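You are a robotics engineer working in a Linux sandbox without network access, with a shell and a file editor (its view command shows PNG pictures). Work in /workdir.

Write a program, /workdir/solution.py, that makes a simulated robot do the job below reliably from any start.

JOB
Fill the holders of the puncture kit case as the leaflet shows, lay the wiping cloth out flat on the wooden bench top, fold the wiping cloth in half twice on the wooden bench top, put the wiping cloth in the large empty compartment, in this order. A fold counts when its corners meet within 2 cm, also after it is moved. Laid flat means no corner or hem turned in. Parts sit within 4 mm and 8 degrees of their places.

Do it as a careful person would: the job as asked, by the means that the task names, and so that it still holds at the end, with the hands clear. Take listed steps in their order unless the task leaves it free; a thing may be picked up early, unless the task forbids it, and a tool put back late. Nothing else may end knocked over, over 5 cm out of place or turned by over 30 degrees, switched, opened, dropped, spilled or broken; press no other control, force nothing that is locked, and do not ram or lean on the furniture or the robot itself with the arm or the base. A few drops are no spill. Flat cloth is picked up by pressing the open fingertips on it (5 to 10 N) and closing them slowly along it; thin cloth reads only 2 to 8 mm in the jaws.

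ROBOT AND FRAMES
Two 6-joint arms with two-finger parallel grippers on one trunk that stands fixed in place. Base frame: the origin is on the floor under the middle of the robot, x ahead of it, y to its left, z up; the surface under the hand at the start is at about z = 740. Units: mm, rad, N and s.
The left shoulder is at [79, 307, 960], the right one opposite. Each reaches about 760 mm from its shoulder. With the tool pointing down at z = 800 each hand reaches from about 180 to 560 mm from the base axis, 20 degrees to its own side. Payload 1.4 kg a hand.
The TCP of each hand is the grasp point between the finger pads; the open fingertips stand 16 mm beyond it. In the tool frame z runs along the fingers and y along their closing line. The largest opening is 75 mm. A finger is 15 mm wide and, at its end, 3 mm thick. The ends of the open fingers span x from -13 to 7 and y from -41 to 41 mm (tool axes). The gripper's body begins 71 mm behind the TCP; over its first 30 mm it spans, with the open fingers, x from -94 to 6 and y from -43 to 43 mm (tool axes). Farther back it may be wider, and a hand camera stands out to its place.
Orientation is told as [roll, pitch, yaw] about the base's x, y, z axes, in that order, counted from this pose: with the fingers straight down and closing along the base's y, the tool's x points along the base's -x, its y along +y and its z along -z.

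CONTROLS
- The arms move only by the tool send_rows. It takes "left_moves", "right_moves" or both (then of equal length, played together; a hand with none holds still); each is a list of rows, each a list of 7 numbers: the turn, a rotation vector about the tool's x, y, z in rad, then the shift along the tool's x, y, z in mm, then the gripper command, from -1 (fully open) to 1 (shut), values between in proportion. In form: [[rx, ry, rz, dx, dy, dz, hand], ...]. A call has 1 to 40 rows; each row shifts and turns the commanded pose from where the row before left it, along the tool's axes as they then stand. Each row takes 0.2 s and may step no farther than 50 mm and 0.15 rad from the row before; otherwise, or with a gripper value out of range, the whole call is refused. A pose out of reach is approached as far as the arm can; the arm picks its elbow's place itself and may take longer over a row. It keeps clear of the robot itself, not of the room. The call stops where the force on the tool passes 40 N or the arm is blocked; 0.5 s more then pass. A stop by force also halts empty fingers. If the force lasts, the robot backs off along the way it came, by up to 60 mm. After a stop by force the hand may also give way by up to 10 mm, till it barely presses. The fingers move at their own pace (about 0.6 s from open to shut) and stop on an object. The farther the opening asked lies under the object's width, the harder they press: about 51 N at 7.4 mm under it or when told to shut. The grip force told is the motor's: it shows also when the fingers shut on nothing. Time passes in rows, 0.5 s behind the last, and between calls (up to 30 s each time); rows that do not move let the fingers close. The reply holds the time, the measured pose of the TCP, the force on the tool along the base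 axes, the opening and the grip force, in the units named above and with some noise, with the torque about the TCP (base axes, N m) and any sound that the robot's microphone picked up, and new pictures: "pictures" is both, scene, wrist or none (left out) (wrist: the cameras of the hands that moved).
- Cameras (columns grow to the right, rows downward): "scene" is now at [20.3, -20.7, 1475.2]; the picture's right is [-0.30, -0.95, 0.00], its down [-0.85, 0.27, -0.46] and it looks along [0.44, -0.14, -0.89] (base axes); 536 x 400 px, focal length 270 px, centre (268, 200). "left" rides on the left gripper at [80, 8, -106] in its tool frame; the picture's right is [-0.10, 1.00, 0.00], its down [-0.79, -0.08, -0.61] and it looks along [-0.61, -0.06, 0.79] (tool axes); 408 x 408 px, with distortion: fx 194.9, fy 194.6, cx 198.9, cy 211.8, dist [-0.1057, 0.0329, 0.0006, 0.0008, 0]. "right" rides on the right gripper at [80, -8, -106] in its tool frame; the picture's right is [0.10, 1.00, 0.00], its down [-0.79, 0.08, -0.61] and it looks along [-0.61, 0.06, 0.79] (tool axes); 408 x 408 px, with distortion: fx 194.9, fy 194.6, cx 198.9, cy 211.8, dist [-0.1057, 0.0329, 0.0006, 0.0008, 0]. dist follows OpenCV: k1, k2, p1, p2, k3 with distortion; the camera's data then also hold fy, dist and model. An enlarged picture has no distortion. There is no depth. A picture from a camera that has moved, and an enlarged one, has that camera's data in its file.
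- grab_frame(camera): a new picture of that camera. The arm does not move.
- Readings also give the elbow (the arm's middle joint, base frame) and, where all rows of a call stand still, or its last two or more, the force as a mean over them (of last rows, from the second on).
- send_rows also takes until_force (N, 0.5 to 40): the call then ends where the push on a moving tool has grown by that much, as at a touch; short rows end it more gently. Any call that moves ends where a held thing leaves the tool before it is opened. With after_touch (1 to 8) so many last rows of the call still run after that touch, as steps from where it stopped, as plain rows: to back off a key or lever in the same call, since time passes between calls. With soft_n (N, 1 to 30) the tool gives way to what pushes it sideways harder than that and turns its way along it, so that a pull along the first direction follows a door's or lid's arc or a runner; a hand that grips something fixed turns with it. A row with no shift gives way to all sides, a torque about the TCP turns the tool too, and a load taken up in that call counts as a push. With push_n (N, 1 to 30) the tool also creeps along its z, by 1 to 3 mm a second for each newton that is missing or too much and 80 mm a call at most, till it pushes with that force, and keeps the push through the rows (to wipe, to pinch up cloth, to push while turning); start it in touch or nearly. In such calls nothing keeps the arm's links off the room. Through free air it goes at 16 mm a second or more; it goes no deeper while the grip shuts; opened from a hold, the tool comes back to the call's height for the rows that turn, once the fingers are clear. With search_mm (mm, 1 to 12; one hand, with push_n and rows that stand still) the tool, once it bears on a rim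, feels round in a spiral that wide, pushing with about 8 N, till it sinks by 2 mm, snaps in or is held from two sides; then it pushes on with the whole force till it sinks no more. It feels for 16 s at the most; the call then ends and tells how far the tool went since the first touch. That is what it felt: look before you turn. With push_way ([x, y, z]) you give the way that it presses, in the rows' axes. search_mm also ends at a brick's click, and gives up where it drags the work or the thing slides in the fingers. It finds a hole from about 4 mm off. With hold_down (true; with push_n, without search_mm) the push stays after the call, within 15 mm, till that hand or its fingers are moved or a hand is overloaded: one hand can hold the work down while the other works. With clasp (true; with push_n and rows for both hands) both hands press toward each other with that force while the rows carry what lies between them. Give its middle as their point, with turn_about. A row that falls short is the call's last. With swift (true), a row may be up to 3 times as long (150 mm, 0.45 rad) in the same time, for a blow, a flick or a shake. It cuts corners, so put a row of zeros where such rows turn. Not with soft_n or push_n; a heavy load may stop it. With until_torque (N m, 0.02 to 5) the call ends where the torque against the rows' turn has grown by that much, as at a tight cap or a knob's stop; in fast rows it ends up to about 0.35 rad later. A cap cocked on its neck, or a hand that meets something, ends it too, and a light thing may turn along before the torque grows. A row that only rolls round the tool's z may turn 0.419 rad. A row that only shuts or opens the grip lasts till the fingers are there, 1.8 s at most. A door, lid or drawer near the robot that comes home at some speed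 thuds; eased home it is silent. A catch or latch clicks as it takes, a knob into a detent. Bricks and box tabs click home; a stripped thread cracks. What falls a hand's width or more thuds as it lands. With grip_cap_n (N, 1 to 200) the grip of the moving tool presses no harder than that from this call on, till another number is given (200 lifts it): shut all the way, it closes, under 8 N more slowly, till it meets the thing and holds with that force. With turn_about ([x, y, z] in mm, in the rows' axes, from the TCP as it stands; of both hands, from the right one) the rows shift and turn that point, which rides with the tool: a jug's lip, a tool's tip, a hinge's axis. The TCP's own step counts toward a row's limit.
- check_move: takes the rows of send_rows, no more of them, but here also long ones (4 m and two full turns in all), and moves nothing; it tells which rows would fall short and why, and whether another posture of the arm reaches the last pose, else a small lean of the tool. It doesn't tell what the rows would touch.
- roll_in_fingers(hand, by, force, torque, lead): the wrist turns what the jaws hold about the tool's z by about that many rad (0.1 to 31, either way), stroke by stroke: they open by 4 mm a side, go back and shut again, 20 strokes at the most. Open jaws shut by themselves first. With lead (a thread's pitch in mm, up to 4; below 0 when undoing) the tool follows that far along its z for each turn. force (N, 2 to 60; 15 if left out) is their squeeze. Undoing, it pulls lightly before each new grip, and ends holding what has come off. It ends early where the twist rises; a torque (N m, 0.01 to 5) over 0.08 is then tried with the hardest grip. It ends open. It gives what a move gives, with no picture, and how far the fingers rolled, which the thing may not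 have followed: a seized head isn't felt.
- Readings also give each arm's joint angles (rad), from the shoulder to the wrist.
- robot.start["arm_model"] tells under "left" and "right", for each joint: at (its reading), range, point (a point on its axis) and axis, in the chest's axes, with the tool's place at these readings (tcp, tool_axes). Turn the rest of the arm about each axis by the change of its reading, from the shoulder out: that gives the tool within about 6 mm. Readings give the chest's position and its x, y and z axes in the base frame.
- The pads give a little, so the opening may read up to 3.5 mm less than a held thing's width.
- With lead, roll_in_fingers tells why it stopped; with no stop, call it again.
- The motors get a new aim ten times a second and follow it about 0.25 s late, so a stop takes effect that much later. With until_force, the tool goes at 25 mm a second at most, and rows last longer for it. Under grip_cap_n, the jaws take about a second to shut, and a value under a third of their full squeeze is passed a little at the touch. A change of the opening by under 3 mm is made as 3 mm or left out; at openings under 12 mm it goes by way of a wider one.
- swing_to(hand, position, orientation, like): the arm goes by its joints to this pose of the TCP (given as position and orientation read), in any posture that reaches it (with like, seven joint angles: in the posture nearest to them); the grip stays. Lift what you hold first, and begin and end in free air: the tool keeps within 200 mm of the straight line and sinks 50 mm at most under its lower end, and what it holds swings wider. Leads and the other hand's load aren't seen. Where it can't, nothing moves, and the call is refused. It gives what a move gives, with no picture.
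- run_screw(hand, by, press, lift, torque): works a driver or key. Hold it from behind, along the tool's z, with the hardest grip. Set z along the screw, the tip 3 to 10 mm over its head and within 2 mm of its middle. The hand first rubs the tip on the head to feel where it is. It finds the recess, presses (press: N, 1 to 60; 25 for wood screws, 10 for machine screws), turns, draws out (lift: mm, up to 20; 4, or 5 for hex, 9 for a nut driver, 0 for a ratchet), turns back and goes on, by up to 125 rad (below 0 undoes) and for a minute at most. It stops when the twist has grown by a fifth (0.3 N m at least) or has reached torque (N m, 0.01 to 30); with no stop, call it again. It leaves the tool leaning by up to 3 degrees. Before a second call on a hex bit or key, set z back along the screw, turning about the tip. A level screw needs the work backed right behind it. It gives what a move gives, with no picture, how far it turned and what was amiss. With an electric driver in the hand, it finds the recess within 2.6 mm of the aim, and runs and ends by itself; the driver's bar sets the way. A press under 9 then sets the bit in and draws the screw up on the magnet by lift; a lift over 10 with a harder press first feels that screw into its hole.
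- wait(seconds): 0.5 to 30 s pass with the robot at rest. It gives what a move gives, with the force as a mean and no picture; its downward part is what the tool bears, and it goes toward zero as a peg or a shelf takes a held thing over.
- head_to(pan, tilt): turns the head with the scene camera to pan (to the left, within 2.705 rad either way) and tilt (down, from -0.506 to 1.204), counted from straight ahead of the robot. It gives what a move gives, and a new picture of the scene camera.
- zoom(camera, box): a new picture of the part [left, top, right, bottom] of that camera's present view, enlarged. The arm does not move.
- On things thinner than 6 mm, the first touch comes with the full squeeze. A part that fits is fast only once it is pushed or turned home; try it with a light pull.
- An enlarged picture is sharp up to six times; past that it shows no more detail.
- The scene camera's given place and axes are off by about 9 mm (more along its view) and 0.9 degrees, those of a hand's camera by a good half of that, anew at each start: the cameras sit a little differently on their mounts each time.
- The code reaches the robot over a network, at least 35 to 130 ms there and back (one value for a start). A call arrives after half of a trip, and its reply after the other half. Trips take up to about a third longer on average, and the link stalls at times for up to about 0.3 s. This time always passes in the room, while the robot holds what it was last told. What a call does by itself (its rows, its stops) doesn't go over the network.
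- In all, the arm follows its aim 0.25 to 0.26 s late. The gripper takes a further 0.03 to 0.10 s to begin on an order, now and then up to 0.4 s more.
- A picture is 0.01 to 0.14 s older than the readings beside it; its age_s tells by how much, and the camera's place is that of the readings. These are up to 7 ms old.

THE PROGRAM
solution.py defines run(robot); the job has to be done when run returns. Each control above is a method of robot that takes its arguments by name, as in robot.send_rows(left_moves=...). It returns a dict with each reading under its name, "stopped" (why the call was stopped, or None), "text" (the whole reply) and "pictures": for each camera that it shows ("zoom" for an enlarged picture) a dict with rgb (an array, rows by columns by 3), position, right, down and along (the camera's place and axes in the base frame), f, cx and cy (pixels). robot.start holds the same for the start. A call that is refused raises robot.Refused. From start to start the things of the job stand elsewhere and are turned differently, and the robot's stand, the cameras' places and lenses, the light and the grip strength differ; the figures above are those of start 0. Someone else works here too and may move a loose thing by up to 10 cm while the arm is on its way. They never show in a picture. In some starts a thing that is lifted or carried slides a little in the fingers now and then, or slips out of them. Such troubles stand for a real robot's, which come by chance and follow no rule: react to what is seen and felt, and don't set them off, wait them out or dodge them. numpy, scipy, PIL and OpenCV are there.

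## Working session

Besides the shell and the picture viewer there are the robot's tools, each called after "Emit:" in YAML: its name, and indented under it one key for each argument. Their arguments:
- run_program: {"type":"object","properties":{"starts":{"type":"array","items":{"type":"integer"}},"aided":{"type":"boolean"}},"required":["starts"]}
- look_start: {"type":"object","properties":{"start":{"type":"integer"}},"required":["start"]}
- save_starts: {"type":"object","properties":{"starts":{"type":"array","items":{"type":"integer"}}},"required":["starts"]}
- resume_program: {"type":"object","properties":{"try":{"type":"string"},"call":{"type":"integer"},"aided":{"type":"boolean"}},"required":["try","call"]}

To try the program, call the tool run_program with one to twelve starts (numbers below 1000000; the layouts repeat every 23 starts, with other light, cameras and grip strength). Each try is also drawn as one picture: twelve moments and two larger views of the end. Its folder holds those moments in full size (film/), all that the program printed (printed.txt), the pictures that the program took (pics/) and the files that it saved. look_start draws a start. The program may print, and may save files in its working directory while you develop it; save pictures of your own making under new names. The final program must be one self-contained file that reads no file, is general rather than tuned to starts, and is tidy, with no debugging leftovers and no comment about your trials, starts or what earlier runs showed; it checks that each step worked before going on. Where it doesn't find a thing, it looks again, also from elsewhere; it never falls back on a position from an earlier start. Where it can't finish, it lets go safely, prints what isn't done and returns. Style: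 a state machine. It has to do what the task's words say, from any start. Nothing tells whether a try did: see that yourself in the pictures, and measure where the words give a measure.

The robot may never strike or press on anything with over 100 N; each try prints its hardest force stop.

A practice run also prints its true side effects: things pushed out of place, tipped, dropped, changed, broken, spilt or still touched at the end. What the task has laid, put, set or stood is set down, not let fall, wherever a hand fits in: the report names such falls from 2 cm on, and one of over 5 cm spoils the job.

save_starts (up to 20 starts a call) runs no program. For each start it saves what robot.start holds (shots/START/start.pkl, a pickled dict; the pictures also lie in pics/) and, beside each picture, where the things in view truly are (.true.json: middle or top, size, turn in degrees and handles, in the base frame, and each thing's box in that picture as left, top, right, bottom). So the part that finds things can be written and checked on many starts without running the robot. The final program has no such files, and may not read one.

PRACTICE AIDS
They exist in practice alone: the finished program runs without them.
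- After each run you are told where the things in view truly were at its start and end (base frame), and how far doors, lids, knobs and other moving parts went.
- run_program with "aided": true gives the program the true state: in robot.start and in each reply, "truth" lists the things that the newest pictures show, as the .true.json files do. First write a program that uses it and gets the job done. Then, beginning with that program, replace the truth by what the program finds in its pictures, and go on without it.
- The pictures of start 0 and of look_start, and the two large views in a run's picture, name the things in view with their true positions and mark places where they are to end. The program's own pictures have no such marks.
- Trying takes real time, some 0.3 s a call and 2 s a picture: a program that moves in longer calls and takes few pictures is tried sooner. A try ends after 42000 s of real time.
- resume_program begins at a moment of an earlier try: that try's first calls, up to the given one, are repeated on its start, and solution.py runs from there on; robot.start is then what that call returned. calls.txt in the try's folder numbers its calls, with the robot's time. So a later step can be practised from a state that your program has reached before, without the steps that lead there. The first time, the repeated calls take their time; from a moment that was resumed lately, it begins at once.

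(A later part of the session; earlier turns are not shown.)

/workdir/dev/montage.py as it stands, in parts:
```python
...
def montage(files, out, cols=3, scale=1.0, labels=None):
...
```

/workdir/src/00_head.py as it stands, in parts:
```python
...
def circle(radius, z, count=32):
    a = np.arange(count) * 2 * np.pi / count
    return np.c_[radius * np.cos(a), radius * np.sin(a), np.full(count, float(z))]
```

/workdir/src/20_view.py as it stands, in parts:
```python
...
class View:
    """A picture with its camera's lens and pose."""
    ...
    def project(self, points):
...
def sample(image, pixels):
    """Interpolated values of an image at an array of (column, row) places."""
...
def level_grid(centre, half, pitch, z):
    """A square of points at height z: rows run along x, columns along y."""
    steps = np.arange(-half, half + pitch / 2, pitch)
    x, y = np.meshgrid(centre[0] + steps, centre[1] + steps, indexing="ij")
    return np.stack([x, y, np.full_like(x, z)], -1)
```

```bash
cd /workdir && cat src/60_calib.py src/70_rig.py src/80_job.py dev/debug.py dev/e1.py
```

```text
# ----------------------------------------------------------------------------- calibration

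def find_fingertips(views, mount, opening):
    """Both fingertips' pixels, from views in which only the background differs, or None."""
    view = copy(views[0])
    view.pose = mount
    values = np.array([v.rgb.max(-1) for v in views])
    brightest = np.percentile(values, 75, axis=0).astype(np.float32)
    tips = []
    for side in (-1, 1):
        tip = (FINGERTIP + EY * opening / 2) * [1, side, 1]
        upward = unit(np.cross(EY, tip - mount[:3, 3]))
        rows, columns = np.mgrid[20:-26:-0.25, -22:22:0.25]
        pixels = view.project(tip + rows[..., None] * upward + columns[..., None] * EY)
        patch = sample(brightest, pixels)
        dark, bright = np.percentile(patch[-8:], 5), np.median(patch[:80])
        labels, count = ndimage.label(patch < 0.4 * dark + 0.6 * bright)
        if count == 0 or bright < dark + 40:
            return None
        finger = labels == np.bincount(labels[-8:].ravel(), minlength=2)[1:].argmax() + 1
        top = finger.any(1).argmax()
        band = np.nonzero(finger[top + 4:top + 8])[1]
        if top == 0 or not 4 <= len(band) / 4 <= 24:
            return None
        tips.append(pixels[top, int(round(band.mean()))])
    return np.array(tips)


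class Calibration:
    """A Kalman filter over the errors of the arms and cameras, with the case as its landmark.

    Each arm has joint offsets (6), shifts of its base and wrist (3 + 3), the error of its
    camera's mount (6) and the sag of three joints.
    """
    SCENE, CASE = slice(0, 6), slice(6, 9)
    ARM = {"left": slice(9, 30), "right": slice(30, 51)}
    SAG = np.array([0.0017, 0.0012, 0.006])

    def __init__(self, mounts):
        arm = [0.012, 0.02, 0.02, 0.05, 0.04, 0.04, 18, 12, 10, 3, 3, 3,
               0.01, 0.01, 0.01, 5, 5, 5, 0.001, 0.002, 0.004]
        self.mounts = mounts
        self.state = np.zeros(51)
        self.cov = np.diag(np.r_[[0.011] * 3, 6, 6, 12, 1, 500, 500, arm, arm] ** 2)

    def tool(self, hand, reading, state=None):
        """Where a hand truly is when it reads this pose."""
        errors = (self.state if state is None else state)[self.ARM[hand]]
        q = joints(hand, reading)
        wrist = 1.9 * np.cos(q[1:4].sum())
        elbow = wrist + 5.3 * np.cos(q[1] + q[2] - 0.24)
        load = np.array([elbow + 8.6 * np.sin(q[1]), elbow, wrist])
        links = LINKS.copy()
        links[[0, 4]] += errors[6:12].reshape(2, 3)
        bent = q + errors[:6] + np.r_[0, (self.SAG + errors[18:]) * (load - [7, 5, 0]), 0, 0]
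        return link_frames(hand, bent, links)[-1] @ inverse(link_frames(hand, q)[-1]) @ reading

    def reading_for(self, hand, target):
        reading = target
        for _ in range(3):
            reading = reading @ inverse(self.tool(hand, reading)) @ target
        return reading

    def mount(self, hand, state=None):
        return stepped(self.mounts[hand], (self.state if state is None else state)[self.ARM[hand]][12:18])

    def camera(self, name, told, state=None):
        """Where a camera truly is when it is told to be there."""
        state = self.state if state is None else state
        if name == "scene":
            return stepped(told, state[self.SCENE])
        return self.tool(name, told @ inverse(self.mounts[name]), state) @ self.mount(name, state)

    def case(self, state=None):
        yaw, x, y = (self.state if state is None else state)[self.CASE]
        return pose(rot(EZ * yaw), [x, y, BENCH_Z])

    def move_case(self, T):
        """Forget where the case was; it is now about there."""
        self.state[self.CASE] = heading(T[:3, 0]), T[0, 3], T[1, 3]
        self.cov[self.CASE, :] = self.cov[:, self.CASE] = 0
        self.cov[self.CASE, self.CASE] = np.diag([0.1, 30, 30]) ** 2

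    def see_case(self, name, view, T, info):
        """Take in a fit of the case; False if it contradicts what is known."""
        seen = inverse(view.pose) @ T
        eye = inverse(seen)[:3, 3]
        swing = np.r_[np.eye(3), np.cross(eye, np.eye(3)).T]
        turn, shift = (0.0005, 0.3) if name == "scene" else (0.004, 0.8)
        noise = (2.0 * np.linalg.inv(info + spread_info(0.1, 30)) + turn ** 2 * swing @ swing.T
                 + np.diag([0.001] * 3 + [shift] * 3) ** 2)
        own = self.SCENE if name == "scene" else self.ARM[name]
        return self._update(
            lambda x: step_between(seen, inverse(self.camera(name, view.told, x)) @ self.case(x)),
            noise, np.r_[own, self.CASE])

    def see_fingertips(self, hand, view, pixels, opening):
        tips = (FINGERTIP + EY * opening / 2) * [[1, -1, 1], [1, 1, 1]]
        view = copy(view)

        def residual(x):
            view.pose = self.mount(hand, x)
            return (view.project(tips) - pixels).ravel()

        return self._update(residual, 0.4 ** 2 * np.eye(4), np.r_[self.ARM[hand]][12:18])

    def _update(self, residual, noise, involved):
        state = self.state.copy()
        for _ in range(3):
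            error = residual(state)
            slope = np.zeros((len(error), len(state)))
            for k in involved:
                slope[:, k] = (residual(state + 1e-4 * (np.arange(len(state)) == k)) - error) / 1e-4
            surprise = error + slope @ (self.state - state)
            weight = np.linalg.inv(slope @ self.cov @ slope.T + noise)
            gain = self.cov @ slope.T @ weight
            state = self.state - gain @ surprise
        self.surprise = surprise @ weight @ surprise
        if self.surprise > 60:
            return False
        rest = np.eye(len(state)) - gain @ slope
        self.state, self.cov = state, rest @ self.cov @ rest.T + gain @ noise @ gain.T
        return True


# ----------------------------------------------------------------------------- the robot

class Setback(Exception):
    """A step did not come out as it should."""


def other(hand):
    return "right" if hand == "left" else "left"


class Rig:
    """The robot's controls in terms of true poses."""

    def __init__(self, robot):
        self.robot = robot
        self.last = robot.start
        self.aim = {hand: self.reading(hand) for hand in HANDS}
        self.jaws = {hand: min(self.width(hand), 75.0) for hand in HANDS}
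        self.scene_picture = self._frame("scene")
        self.calibration = Calibration(
            {hand: inverse(self.reading(hand)) @ View(self._frame(hand)).told for hand in HANDS})

    # Readings

    def reading(self, hand):
        turn = Rotation.from_euler("xyz", self.last[hand + "_orientation"]).as_matrix()
        return pose(turn @ DOWN, self.last[hand + "_position"])

    def at(self, hand):
        return self.calibration.tool(hand, self.reading(hand))

    def width(self, hand):
        return self.last[hand + "_grip_width"]

    def force(self, hand):
        return np.array(self.last[hand + "_wrist_force"])

    def margin(self, hand, T):
        return reach_margin(hand, self.calibration.reading_for(hand, T))

    # Pictures

    def _frame(self, camera):
        return self.robot.grab_frame(camera=camera)["pictures"][camera]

    def _view(self, camera, picture):
        view = View(picture)
        view.pose = self.calibration.camera(camera, view.told)
        if camera == "scene":
            view.hide([DECK] + [solid for hand in HANDS for solid in self._arm_solids(hand)])
        else:
            tool = view.pose @ inverse(self.calibration.mount(camera))
            view.hide([apply(tool, s) for s in finger_solids(self.width(camera)) + [PALM]],
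                      int(1 + 1.5 * view.scale_at(tool[:3, 3])))
        return view

    def _arm_solids(self, hand):
        frames = link_frames(hand, joints(hand, self.reading(hand)))
        ball = 55 * np.r_[circle(1, 0, 8), circle(0.7, 0.7, 8), circle(0.7, -0.7, 8)]
        tool = self.at(hand)
        spine = [f[:3, 3] for f in frames[1:5]] + [apply(tool, [-44, 0, -110])]
        camera = apply(tool, self.calibration.mount(hand)[:3, 3])
        return ([np.r_[ball + a, ball + b] for a, b in zip(spine, spine[1:])]
                + [apply(tool, s) for s in finger_solids(self.width(hand)) + [PALM]]
                + [np.r_[ball * 0.35 + camera, ball * 0.35 + spine[-1]]])

    def look(self, camera):
        picture = self._frame(camera)
        if camera == "scene":
            self.scene_picture = picture
        return self._view(camera, picture)

    def turn_head(self, pan, tilt):
        self.robot.head_to(pan=float(pan), tilt=float(tilt))
        return self.look("scene")

    def zoom(self, camera, box):
        picture = self.robot.zoom(camera=camera, box=[int(round(b)) for b in box])["pictures"]["zoom"]
        return self._view(camera, picture)

    def zoom_on(self, points, margin):
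        """An enlarged scene picture of some points and so many mm around them."""
        view = View(self.scene_picture)
        view.pose = self.calibration.camera("scene", view.told)
        pixels = view.project(np.reshape(points, (-1, 1, 3)) + circle(margin, 0, 8)).reshape(-1, 2)
        low = np.clip(pixels.min(0), 0, view.size - 30)
        return self.zoom("scene", np.r_[low, np.clip(pixels.max(0), low + 30, view.size)])

    # Moves

    def _rows(self, hand, start, end, count):
        turn = rotvec(start[:3, :3].T @ end[:3, :3]) / count
        shift = start[:3, :3].T @ (end[:3, 3] - start[:3, 3]) / count
        return [[*turn, *(rot(-turn * k) @ shift), 1 - self.jaws[hand] / 37.5] for k in range(count)]

    def send(self, rows, **options):
        """Play rows for one or both hands; gives why they were stopped, or None."""
        for first in range(0, max(map(len, rows.values())), 40):
            batch = {hand: [[float(x) for x in row] for row in own[first:first + 40]]
                     for hand, own in rows.items()}
            self.last = self.robot.send_rows(**{h + "_moves": r for h, r in batch.items()}, **options)
            for hand, own in batch.items():
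                for row in own:
                    self.aim[hand] = stepped(self.aim[hand], row[:6])
                lag = step_between(self.aim[hand], self.reading(hand))
                trace("lag", hand, lag * [57, 57, 57, 1, 1, 1], options, self.last["stopped"], level=2)
                astray = np.linalg.norm(lag[3:]) > 9 or np.linalg.norm(lag[:3]) > 0.04
                share = 1.0 if astray or options or self.last["stopped"] else 0.25
                self.aim[hand] = stepped(self.aim[hand], lag * share)
            if self.last["stopped"]:
                break
        return self.last["stopped"]

    def move(self, paths, speed=150.0, rest=0, **options):
        """Take hands through equally long lists of poses, at so many mm a second."""
        aims = {hand: [self.aim[hand]] + [self.calibration.reading_for(hand, T) for T in path]
                for hand, path in paths.items()}
        rows = {hand: [] for hand in paths}
        for k in range(len(next(iter(paths.values())))):
            steps = np.array([step_between(a[k], a[k + 1]) for a in aims.values()])
            count = int(np.ceil(max(np.linalg.norm(steps[:, 3:], axis=1).max() / (0.2 * speed),
                                    np.linalg.norm(steps[:, :3], axis=1).max() / 0.145, 1)))
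            for hand, a in aims.items():
                rows[hand] += self._rows(hand, a[k], a[k + 1], count)
        for hand in rows:
            rows[hand] += self.still(hand, rest)
        return self.send(rows, **options)

    def go(self, paths, speed=150.0, rest=0):
        """As move, for a way that has to be free."""
        stopped = self.move(paths, speed, rest)
        if stopped:
            raise Setback(f"a move was stopped: {stopped}")

    def still(self, hand, count):
        return [[0.0] * 6 + [1 - self.jaws[hand] / 37.5]] * count

    def set_jaws(self, hand, opening, rows=1, **options):
        """Bring the fingers to an opening, evenly over so many rows."""
        widths = np.linspace(min(self.width(hand), 75.0), opening, rows + 1)[1:]
        self.jaws[hand] = opening
        return self.send({hand: [[0.0] * 6 + [min(1 - w / 37.5, 1.0)] for w in widths]}, **options)

    def route(self, hand, target, height, start=None):
        """Poses that lead up to a height, across it by the joints, and down to a target."""
        start = self.at(hand) if start is None else start
        ends = [self._raised(hand, T, height) for T in (start, target)]
        first, last = (joints(hand, T) for T in ends)
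        count = int(np.abs(last - first).max() / 0.5) + 1
        path = [ends[0]] if start[2, 3] < height - 3 else []
        for share in np.arange(1, count) / count:
            T = link_frames(hand, first + (last - first) * share)[-1]
            T[2, 3] = max(T[2, 3], min(ends[0][2, 3], ends[1][2, 3]))
            path.append(T)
        return path + ([ends[1]] if target[2, 3] < height - 3 else []) + [target]

    def _raised(self, hand, T, height):
        """T lifted to a height, leaning outward as far as the arm needs there."""
        if T[2, 3] >= height:
            return T
        lifted = shifted(T, EZ * (height - T[2, 3]))
        across = rot(EZ * bearing(hand, T[:3, 3])) @ EY
        for lean in np.arange(0, 0.65, 0.1):
            leaning = pose(rot(-across * lean) @ T[:3, :3], lifted[:3, 3])
            if self.margin(hand, leaning) > 0:
                return leaning
        return lifted

    def travel(self, hand, target, height=870.0, speed=200.0, rest=0):
        self.go({hand: self.route(hand, target, height)}, speed, rest)

    def park(self, *hands):
        for hand in hands:
            if np.linalg.norm(self.at(hand)[:3, 3] - PARKED[hand][:3, 3]) > 50:
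                self.travel(hand, PARKED[hand], 900.0, 240.0)


# ----------------------------------------------------------------------------- the job

class Bench:
    """Finds the case with the scene camera and calibrates the arms on it."""

    def __init__(self, rig):
        self.rig, self.calibration = rig, rig.calibration

    def find_case(self):
        """Search the bench for the case and measure its pose anew."""
        for pan, tilt in ((0.0, 1.1), (-0.4, 1.0), (0.4, 1.0)):
            rough = spot_case(self.rig.turn_head(pan, tilt))
            if rough is None:
                continue
            view = self.rig.zoom_on(apply(rough, CASE_SHELL), 25)
            fits = [fit_case(view, stepped(rough, [0, 0, flip, 0, 0, 0]), (20, 12, 8, 6)) for flip in (0, np.pi)]
            T, info, share = fit_case_widely(view, max(fits, key=lambda fit: fit[2])[0], 0.01)
            trace("find_case", [f[2] for f in fits], share)
            if share > 0.45:
                self.calibration.move_case(T)
                if self.calibration.see_case("scene", view, T, info):
                    return
        raise Setback("the case was not found")

    def sight_case(self, camera, view, turn=0.02):
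        """Fit the case in a view and learn from it; gives its pose there, or None."""
        T, info, share = fit_case_widely(view, self.calibration.case(), turn)
        ok = share > 0.5 and self.calibration.see_case(camera, view, T, info)
        trace("sight", camera, share, self.calibration.surprise, step_between(self.calibration.case(), T) * [57, 57, 57, 1, 1, 1])
        return T if ok else None

    def calibrate(self, hand):
        """Look at the case from poses spread over the hand's work space."""
        rig, views, learnt = self.rig, [], 0
        rig.jaws[hand] = 75.0
        for target in self._viewpoints(hand):
            rig.travel(hand, target, 850.0, 240.0, rest=1)
            views.append(rig.look(hand))
            learnt += self.sight_case(hand, views[-1], 0.08) is not None
        tips = find_fingertips(views, self.calibration.mounts[hand], rig.width(hand))
        trace("mount before", self.calibration.state[Calibration.ARM[hand]][12:18])
        if learnt < 4 or tips is None or not self.calibration.see_fingertips(hand, views[0], tips, rig.width(hand)):
            raise Setback(f"the {hand} arm could not be calibrated")
        trace("mount after", self.calibration.state[Calibration.ARM[hand]], self.calibration.surprise)

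    def _viewpoints(self, hand):
        holders = apply(self.calibration.case(), [-70, 0, 0])
        toward = bearing(hand, holders)
        wishes = [(0.0, 0.0, 930, 30), (0.9, 0.0, 880, 60), (1.5, 0.3, 860, 20), (0.3, 0.45, 870, 150),
                  (0.0, -0.2, 850, -40), (-0.7, 0.1, 870, 110), (-1.4, 0.25, 870, 40)]
        for roll, tilt, z, back in wishes:
            for retreat in np.arange(0, 1.01, 0.05):
                yaw = toward + roll * (1 - 0.8 * retreat)
                point = holders - rot(EZ * yaw) @ EX * back - rot(EZ * toward) @ EX * 300 * retreat
                T = tool_pose([max(point[0], 270), point[1], z], yaw, tilt + 0.5 * retreat, toward)
                if reach_margin(hand, T) > 0.05:
                    yield T
                    break


import pickle, time, json
np.set_printoptions(precision=2, suppress=True, linewidth=200, legacy='1.25')
_T0 = time.time()
_DBG = {'n': 0, 'clock': 0, 'truth': None, 'pics': 0}
def trace(*a, level=1):
    print(('  ~' if level == 2 else '') + '[%d %.0fs]' % (_DBG['n'], _DBG['clock']), *[round(float(x), 2) if isinstance(x, (float, np.floating)) else x for x in a])
def dump(name, obj):
    pickle.dump(obj, open('%04d_%s.pkl' % (_DBG['n'], name), 'wb'))
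def snap(name, rgb):
    cv2.imwrite('%04d_%s.jpg' % (_DBG['n'], name), np.ascontiguousarray(np.clip(rgb, 0, 255).astype(np.uint8)[..., ::-1]))
def thing(n):
    return [t for t in _DBG['truth'] or [] if t['name'] == n]
def true_cloth(tag=''):
    c = thing('wiping cloth')
    if c:
        trace('TRUE cloth', tag, np.array(c[0]['own_corners']).astype(int).tolist(), c[0]['lies_open'], c[0]['top_z'], {k: v for k, v in c[0].items() if k not in ('name', 'centre', 'corners', 'own_corners', 'lies_open', 'top_z')} or '')
        return np.array(c[0]['own_corners'])
class Spy:
    def __init__(s, robot):
        s._r = robot; s.start = robot.start; s.Refused = robot.Refused; _DBG['truth'] = robot.start.get('truth')
    def __getattr__(s, k):
        f = getattr(s._r, k)
        def g(**a):
            r = f(**a); _DBG['n'] += 1; _DBG['clock'] = r.get('clock', _DBG['clock'])
            if r.get('truth'):
                new = {t['name'] for t in r['truth']}
                _DBG['truth'] = r['truth'] + [t for t in _DBG['truth'] or [] if t['name'] not in new]
            if 'sound' in r.get('text', ''): trace('SOUND', [l for l in r['text'].split('\n') if 'sound' in l])
            return r
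        return g
def run(robot):
    robot=Spy(robot);rig=Rig(robot);b=Bench(rig)
    rig.park(*HANDS);b.find_case();cal=rig.calibration
    b.sight_case('scene',rig.zoom_on(apply(cal.case(),[-90,0,0]),110))
    for h in HANDS: b.calibrate(h);rig.park(h)
    trace(cal.state[:9],np.degrees(cal.state[6])-90,thing('puncture kit case'))
    dump('cal',cal.__dict__)
    C=cal.case();h='right'
    p=apply(C,[DIVIDER_X,0,26]);yaw=heading(C[:3,1]*np.sign(C[1,1]))
    T=tool_pose(p,yaw,0.1)
    rig.jaws[h]=25;rig.travel(h,shifted(T,EZ*30));snap('a',rig.look(h).rgb);rig.go({h:[T]},60);rig.set_jaws(h,0);snap('a',rig.look(h).rgb);trace(rig.width(h))
    rig.go({h:[shifted(T,-EY*270)]},80);rig.set_jaws(h,25);rig.park(h)
    b.find_case();trace(cal.state[6:9],np.degrees(cal.state[6])-90,thing('puncture kit case'))
    for h in HANDS:
      for x,y in ((300,-100),(450,0)):
        T=tool_pose([x,y,780],bearing(h,[x,y]),0.1);rig.jaws[h]=30;rig.travel(h,T)
        trace(rig.move({h:[shifted(T,-EZ*40)]},25,until_force=5),rig.at(h)[:3,3],rig.force(h))
        rig.send({h:rig.still(h,5)},push_n=5);trace(rig.at(h)[:3,3],rig.force(h))
        rig.send({h:rig.still(h,3)});trace(rig.at(h)[:3,3],rig.force(h))
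        rig.go({h:[T]});trace(rig.at(h)[:3,3],rig.force(h))
      for x,y,yaw in ((180,0,0),(210,0,0),(180,0,-SIDE[h]),(160,0,-SIDE[h]*1.6),(130,0,-SIDE[h]*1.6),(800,0,0)):
        rows=rig._rows(h,rig.aim[h],tool_pose([x,y,765],yaw),1)
        r=robot.check_move(**{h+'_moves':[[float(v) for v in rows[0]]]})
        if h=='left': trace(x,yaw,{k:v for k,v in r.items() if k not in('truth','text')},r['text'][:400])
      rig.park(h)
    print(' '*2000)
```

View /workdir/start0/pics/000_scene.png

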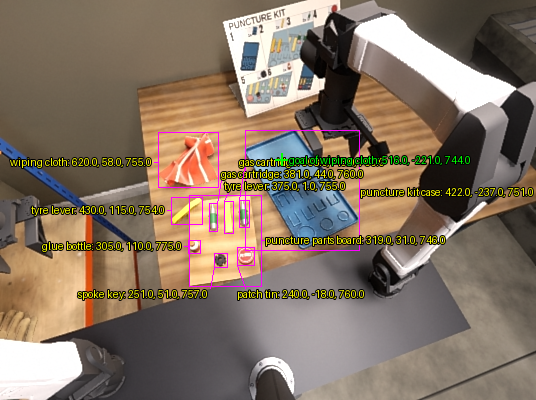

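```bash
cd /workdir && ls runs | head -50; ls runs/005_start0; python3 -c "
import pickle
d=pickle.load(open('runs/005_start0/survey.pkl','rb'))
print(type(d), d.keys() if hasattr(d,'keys') else len(d))
for k,v in d.items():
    print(k, type(v), v.keys() if hasattr(v,'keys') else len(v))
"; cat dev/montage.py
```

```text
002_start1
004_start0
005_start0
005_start1
005_start10
005_start11
005_start2
005_start3
005_start4
005_start5
005_start6
005_start7
005_start8
005_start9
006_start4
007_start11
007_start16
007_start8
008_start11
calls.txt
film
film.png
pics
printed.txt
solution.py
import cv2, numpy as np, sys
def montage(files, out, cols=3, scale=1.0, labels=None):
    ims=[cv2.imread(f) if isinstance(f,str) else f for f in files]
    ims=[cv2.resize(i,None,fx=scale,fy=scale,interpolation=cv2.INTER_AREA if scale<1 else cv2.INTER_CUBIC) for i in ims]
    h=max(i.shape[0] for i in ims); w=max(i.shape[1] for i in ims)
    rows=(len(ims)+cols-1)//cols
    M=np.zeros((rows*h,cols*w,3),np.uint8)
    for k,i in enumerate(ims):
        if i.ndim==2: i=cv2.cvtColor(i,cv2.COLOR_GRAY2BGR)
        i=i.copy()
        lab=labels[k] if labels else (files[k][-28:] if isinstance(files[k],str) else str(k))
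        cv2.putText(i,str(lab),(3,14),0,0.45,(0,0,0),3);cv2.putText(i,str(lab),(3,14),0,0.45,(0,255,255),1)
        M[(k//cols)*h:(k//cols)*h+i.shape[0],(k%cols)*w:(k%cols)*w+i.shape[1]]=i
    cv2.imwrite(out,M)
if __name__=='__main__':
    montage(sys.argv[4:],sys.argv[1],int(sys.argv[2]),float(sys.argv[3]))Traceback (most recent call last):
  File "<string>", line 3, in <module>
    d=pickle.load(open('runs/005_start0/survey.pkl','rb'))
                  ~~~~^^^^^^^^^^^^^^^^^^^^^^^^^^^^^^^^^^^
FileNotFoundError: [Errno 2] No such file or directory: 'runs/005_start0/survey.pkl'
```

```bash
cd /workdir && ls runs/*/ | head -150; find . -name "*.pkl" | head -50; df -h . | tail -1
```

```text
runs/002_start1/:
pics

runs/004_start0/:
calls.txt
film
film.png
pics
printed.txt
solution.py

runs/005_start0/:
calls.txt
film
film.png
pics
printed.txt
solution.py

runs/005_start1/:
calls.txt
film
film.png
pics
printed.txt
solution.py
survey.pkl

runs/005_start10/:
calls.txt
film
film.png
pics
printed.txt
solution.py

runs/005_start11/:
calls.txt
film
film.png
pics
printed.txt
solution.py
survey.pkl

runs/005_start2/:
calls.txt
film
film.png
pics
printed.txt
solution.py
survey.pkl

runs/005_start3/:
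calls.txt
film
film.png
pics
printed.txt
solution.py
survey.pkl

runs/005_start4/:
calls.txt
film
film.png
pics
printed.txt
solution.py
survey.pkl

runs/005_start5/:
calls.txt
film
film.png
pics
printed.txt
solution.py
survey.pkl

runs/005_start6/:
calls.txt
film
film.png
pics
printed.txt
solution.py

runs/005_start7/:
calls.txt
film
film.png
pics
printed.txt
solution.py
survey.pkl

runs/005_start8/:
calls.txt
film
film.png
pics
printed.txt
solution.py
survey.pkl

runs/005_start9/:
calls.txt
film
film.png
pics
printed.txt
solution.py

runs/006_start4/:
calls.txt
film
film.png
pics
printed.txt
solution.py

runs/007_start11/:
cal.pkl
calls.txt
film
film.png
pics
printed.txt
solution.py

runs/007_start16/:
cal.pkl
calls.txt
film
film.png
pics
printed.txt
solution.py

runs/007_start8/:
cal.pkl
calls.txt
film
film.png
pics
printed.txt
solution.py

./shots/3/start.pkl
./shots/8/start.pkl
./shots/5/start.pkl
./shots/17/start.pkl
./shots/21/start.pkl
./shots/9/start.pkl
./shots/2/start.pkl
./shots/11/start.pkl
./shots/13/start.pkl
./shots/6/start.pkl
./shots/14/start.pkl
./shots/19/start.pkl
./shots/7/start.pkl
./shots/0/start.pkl
./shots/22/start.pkl
./shots/20/start.pkl
./shots/10/start.pkl
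./shots/18/start.pkl
./shots/15/start.pkl
./shots/12/start.pkl
./shots/16/start.pkl
./shots/4/start.pkl
./shots/1/start.pkl
./tmp/casefits2.pkl
./tmp/casefits.pkl
./runs/005_start4/survey.pkl
./runs/005_start1/survey.pkl
./runs/005_start7/survey.pkl
./runs/007_start16/cal.pkl
./runs/007_start8/cal.pkl
./runs/005_start8/survey.pkl
./runs/005_start5/survey.pkl
./runs/005_start3/survey.pkl
./runs/005_start11/survey.pkl
./runs/007_start11/cal.pkl
./runs/008_start11/0039_cal.pkl
./runs/005_start2/survey.pkl
/dev/vda        252G  3.1G   79G   4% /
```

```bash
cd /workdir && python3 -c "
import pickle,sys,cv2,numpy as np
sys.path.insert(0,'dev')
from montage import montage
ims=[];L=[];ims2=[]
for s in (1,2,3,4,5,7,8,11):
    d=pickle.load(open(f'runs/005_start{s}/survey.pkl','rb'))
    if s==1: print({k:(list(v.keys()) if hasattr(v,'keys') else len(v)) for k,v in d.items()})
    ims.append(np.ascontiguousarray(d['cloth']['rgb'][...,::-1]));L.append(s)
    ims2.append(np.ascontiguousarray(d['leaf']['rgb'][...,::-1]))
montage(ims,'tmp/m.png',3,0.9,L)
montage(ims2[:2],'tmp/m2.png',2,1.5,L)
print([t for t in d['truth'] if 'cloth' in t['name']])
"
```

```text
{'scene': ['position', 'right', 'down', 'along', 'f', 'cx', 'cy', 'age_s', 'rgb'], 'cloth': ['position', 'right', 'down', 'along', 'f', 'cx', 'cy', 'age_s', 'rgb'], 'case': ['position', 'right', 'down', 'along', 'f', 'cx', 'cy', 'age_s', 'rgb'], 'board': ['position', 'right', 'down', 'along', 'f', 'cx', 'cy', 'age_s', 'rgb'], 'leaf': ['position', 'right', 'down', 'along', 'f', 'cx', 'cy', 'age_s', 'rgb'], 'truth': 12}
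[{'name': 'wiping cloth', 'centre': [601.0, 311.0, 757.0], 'corners': [[678.0, 254.0, 767.0], [669.0, 337.0, 741.0], [532.0, 416.0, 741.0], [489.0, 290.0, 750.0]], 'top_z': 795.0, 'own_corners': [[632.0, 347.0, 745.0], [666.0, 295.0, 741.0], [518.0, 282.0, 741.0], [532.0, 416.0, 741.0]], 'lies_open': 0.28}]
```

View /workdir/tmp/m.png

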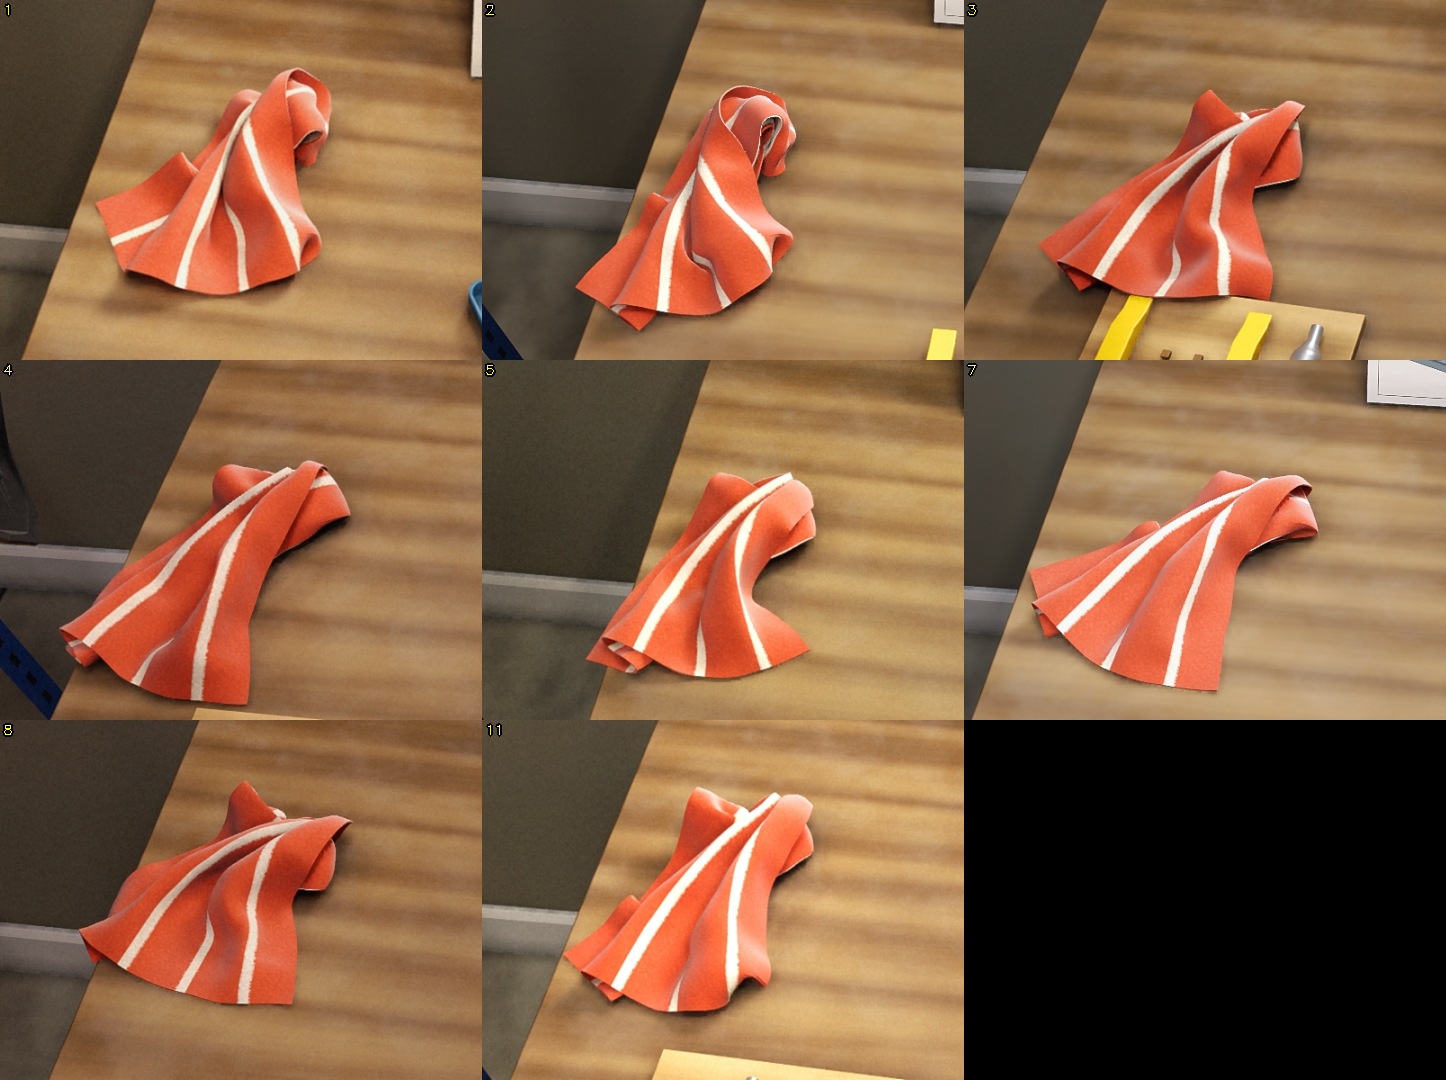

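View /workdir/tmp/m2.png

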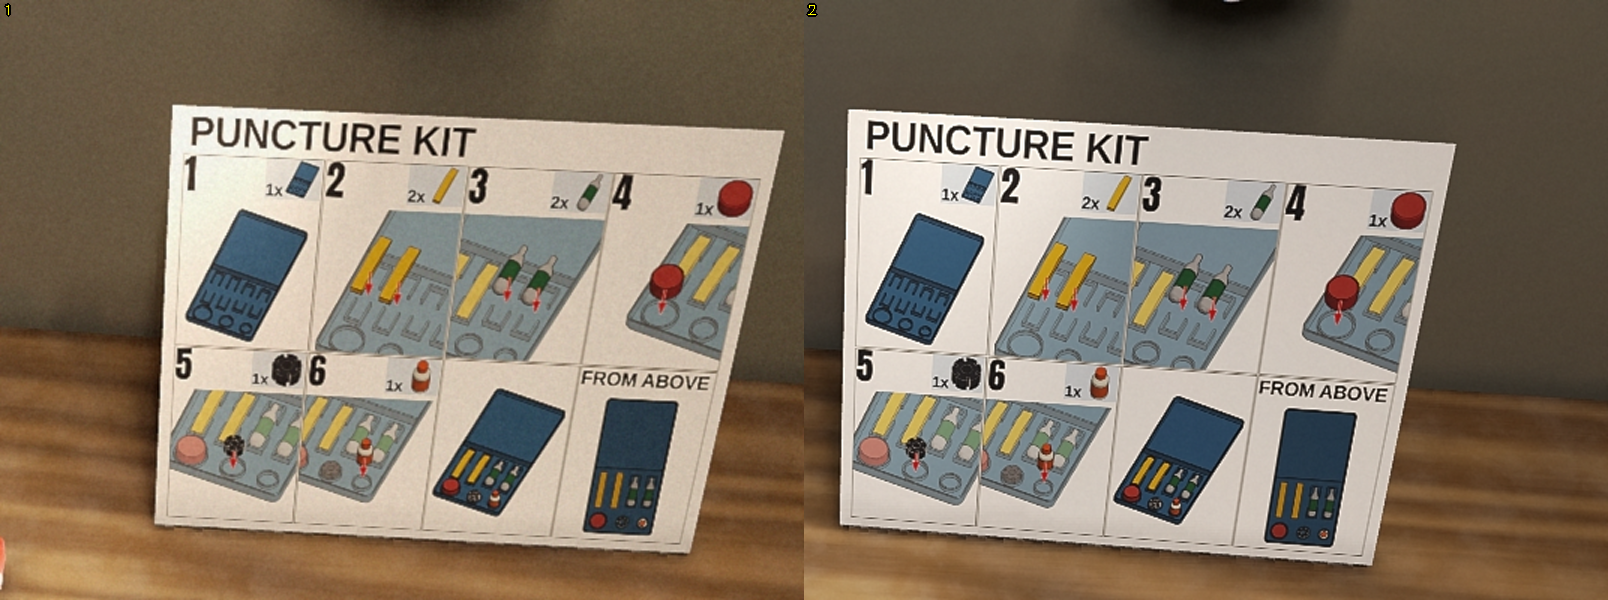

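```bash
cd /workdir && ls shots/0 shots/0/pics && python3 - <<'E'
import json,glob,numpy as np,cv2,sys
sys.path.insert(0,'dev')
from montage import montage
ims=[]
for s in range(23):
    T={}
    for f in sorted(glob.glob(f'shots/{s}/pics/*.true.json')):
        d=json.load(open(f))
        d=d if isinstance(d,list) else d.get('things',d)
        for t in d: T[(t['name'],tuple(t.get('centre',[0])))]=t
    if s==0: print({k[0] for k in T})
    im=np.full((260,330,3),255,np.uint8)
    P=lambda p:(int((560-p[1])/4),int((1000-p[0])/4))
    for sg in(1,-1):
        cv2.circle(im,P((60,300*sg)),int(480/4),(200,200,200));cv2.circle(im,P((60,300*sg)),int(610/4),(200,200,200))
    for (n,_),t in T.items():
        if n=='wiping cloth':
            cv2.polylines(im,[np.array([P(p) for p in t['corners']])],True,(0,0,255))
            for k,p in enumerate(t['own_corners']): cv2.putText(im,str(k),(P(p)[0]-3,P(p)[1]+3),0,.3,(0,0,0))
        elif 'size' in t and 'centre' in t:
            a=np.radians(t.get('yaw',0));R=np.array([[np.cos(a),-np.sin(a)],[np.sin(a),np.cos(a)]])
            c=[R@(np.array(t['size'][:2])/2*k)+t['centre'][:2] for k in([1,1],[1,-1],[-1,-1],[-1,1])]
            cv2.polylines(im,[np.array([P(p) for p in c])],True,(255,0,0) if 'case' in n else (0,120,0))
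    ims.append(im)
montage(ims,'tmp/m.png',5,1,list(map(str,range(23))))
E
```

```text
shots/0:
pics
start.pkl

shots/0/pics:
000_left.json
000_left.png
000_left.true.json
000_right.json
000_right.png
000_right.true.json
000_scene.json
000_scene.png
000_scene.true.json
{'puncture parts board', 'torch', 'puncture kit case', 'large empty compartment', 'spoke key', 'tyre lever', 'glue bottle', 'wiping cloth', 'gas cartridge', 'patch tin'}
```

View /workdir/tmp/m.png

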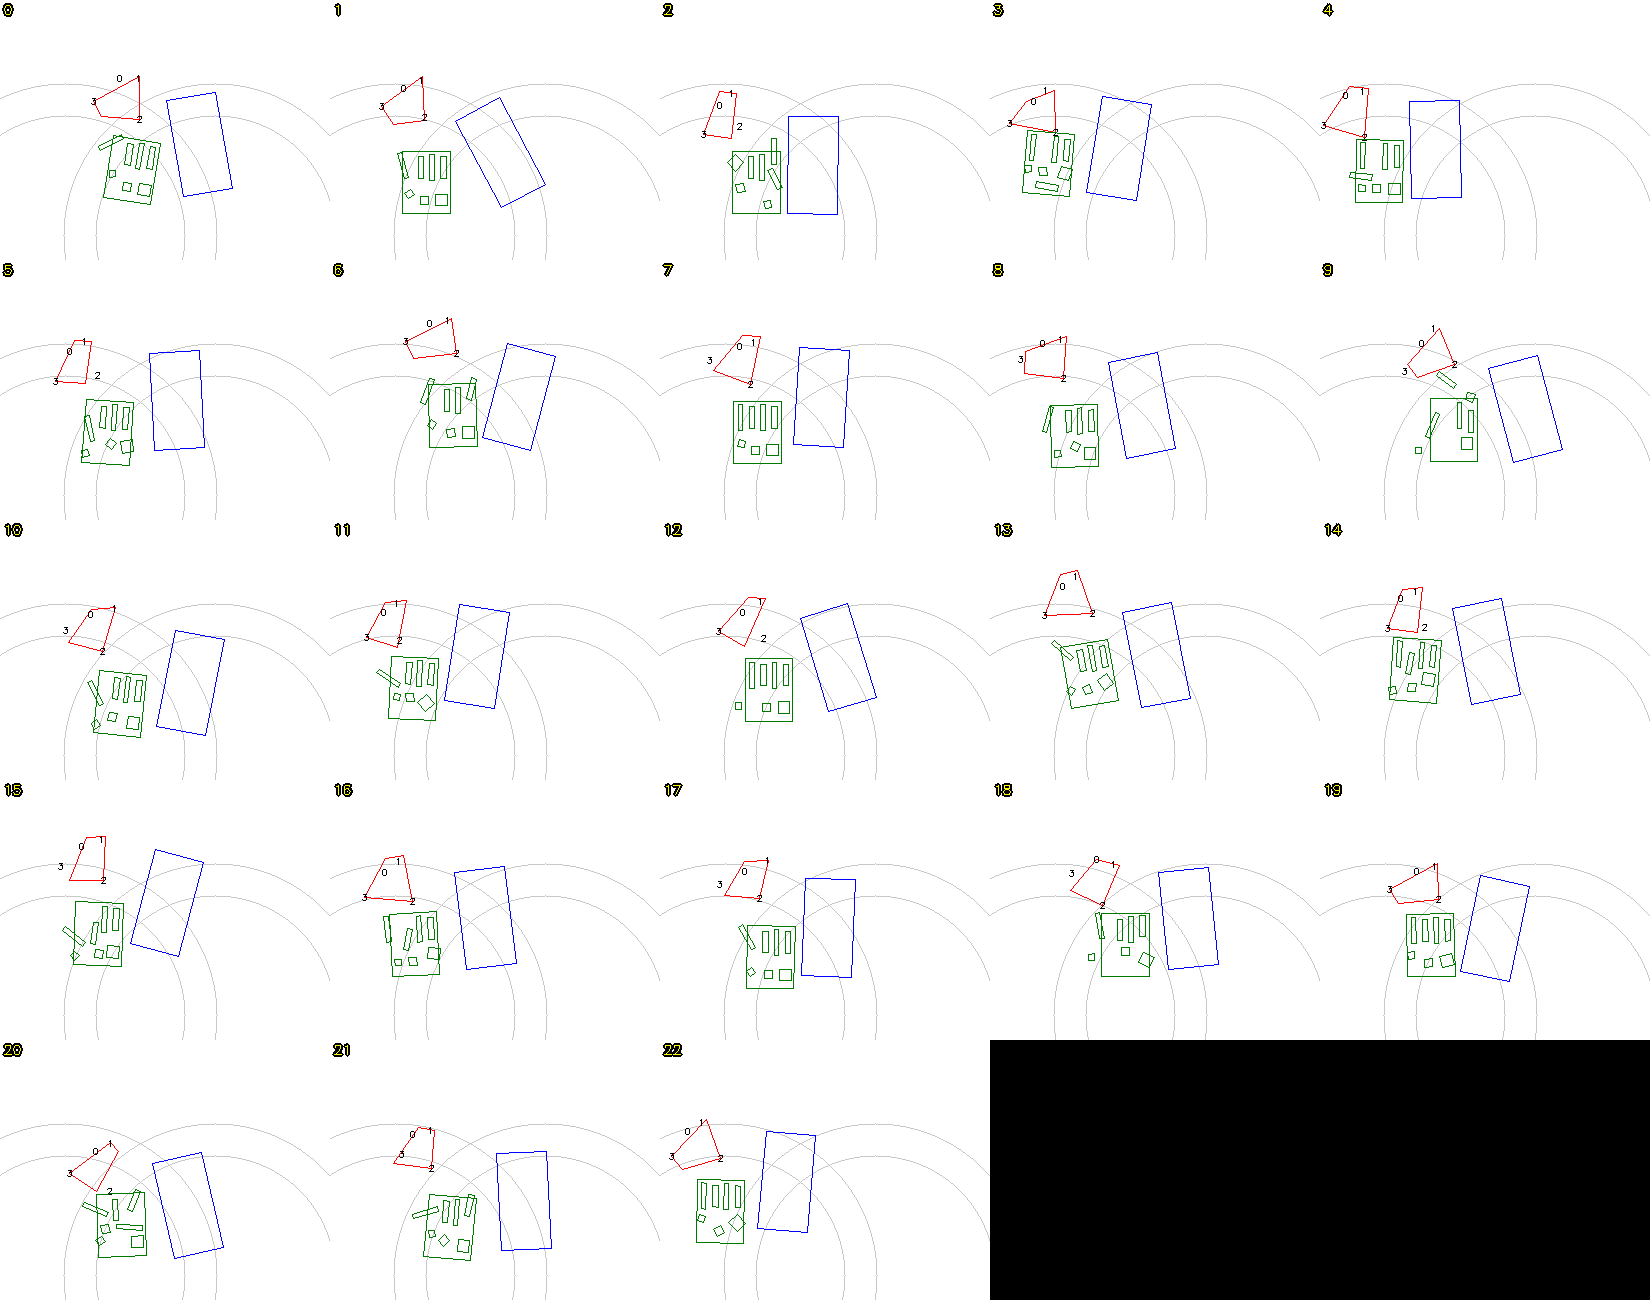

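```bash
cd /workdir && python3 - <<'E'
import json,glob,numpy as np,cv2,sys,pickle
main={'puncture parts board','puncture kit case', 'large empty compartment', 'spoke key', 'tyre lever', 'glue bottle', 'wiping cloth', 'gas cartridge', 'patch tin'}
for s in range(23):
    T={}
    for f in sorted(glob.glob(f'shots/{s}/pics/*.true.json')):
        d=json.load(open(f)); d=d if isinstance(d,list) else d.get('things',d)
        for t in d: T[t['name']]=t
    print(s,[(k,[int(x) for x in t.get('centre',[])]) for k,t in T.items() if k not in main],end='; ')
exec(open('src/00_head.py').read());exec(open('src/10_arm.py').read());exec(open('src/20_view.py').read())
sys.path.insert(0,'dev')
from montage import montage
ims=[]
for s in (1,2,3,4,5,7,8,11):
    d=pickle.load(open(f'runs/005_start{s}/survey.pkl','rb'))
    v=View(d['scene']);g=level_grid((500,-200),760,3,740)[120:420]
    ims.append(sample(v.rgb,v.project(g))[::-1,::-1,::-1].astype(np.uint8).copy())
montage(ims[:6],'tmp/m.png',3,1)
E
```

```text
0 [('torch', [439, 594, 970])]; 1 [('wooden bench top', [])]; 2 [('wooden bench top', [])]; 3 [('wooden bench top', [])]; 4 [('wooden bench top', [])]; 5 [('wooden bench top', [])]; 6 [('torch', [489, 644, 970])]; 7 [('wooden bench top', [])]; 8 [('wooden bench top', [])]; 9 [('wooden bench top', [])]; 10 [('wooden bench top', [])]; 11 [('wooden bench top', [])]; 12 [('wooden bench top', [])]; 13 [('wooden bench top', [])]; 14 [('wooden bench top', [])]; 15 [('wooden bench top', []), ('torch', [489, 744, 970])]; 16 [('wooden bench top', [])]; 17 [('wooden bench top', [])]; 18 [('wooden bench top', [])]; 19 [('wooden bench top', [])]; 20 [('wooden bench top', [])]; 21 [('wooden bench top', [])]; 22 [('wooden bench top', [])]; 
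```

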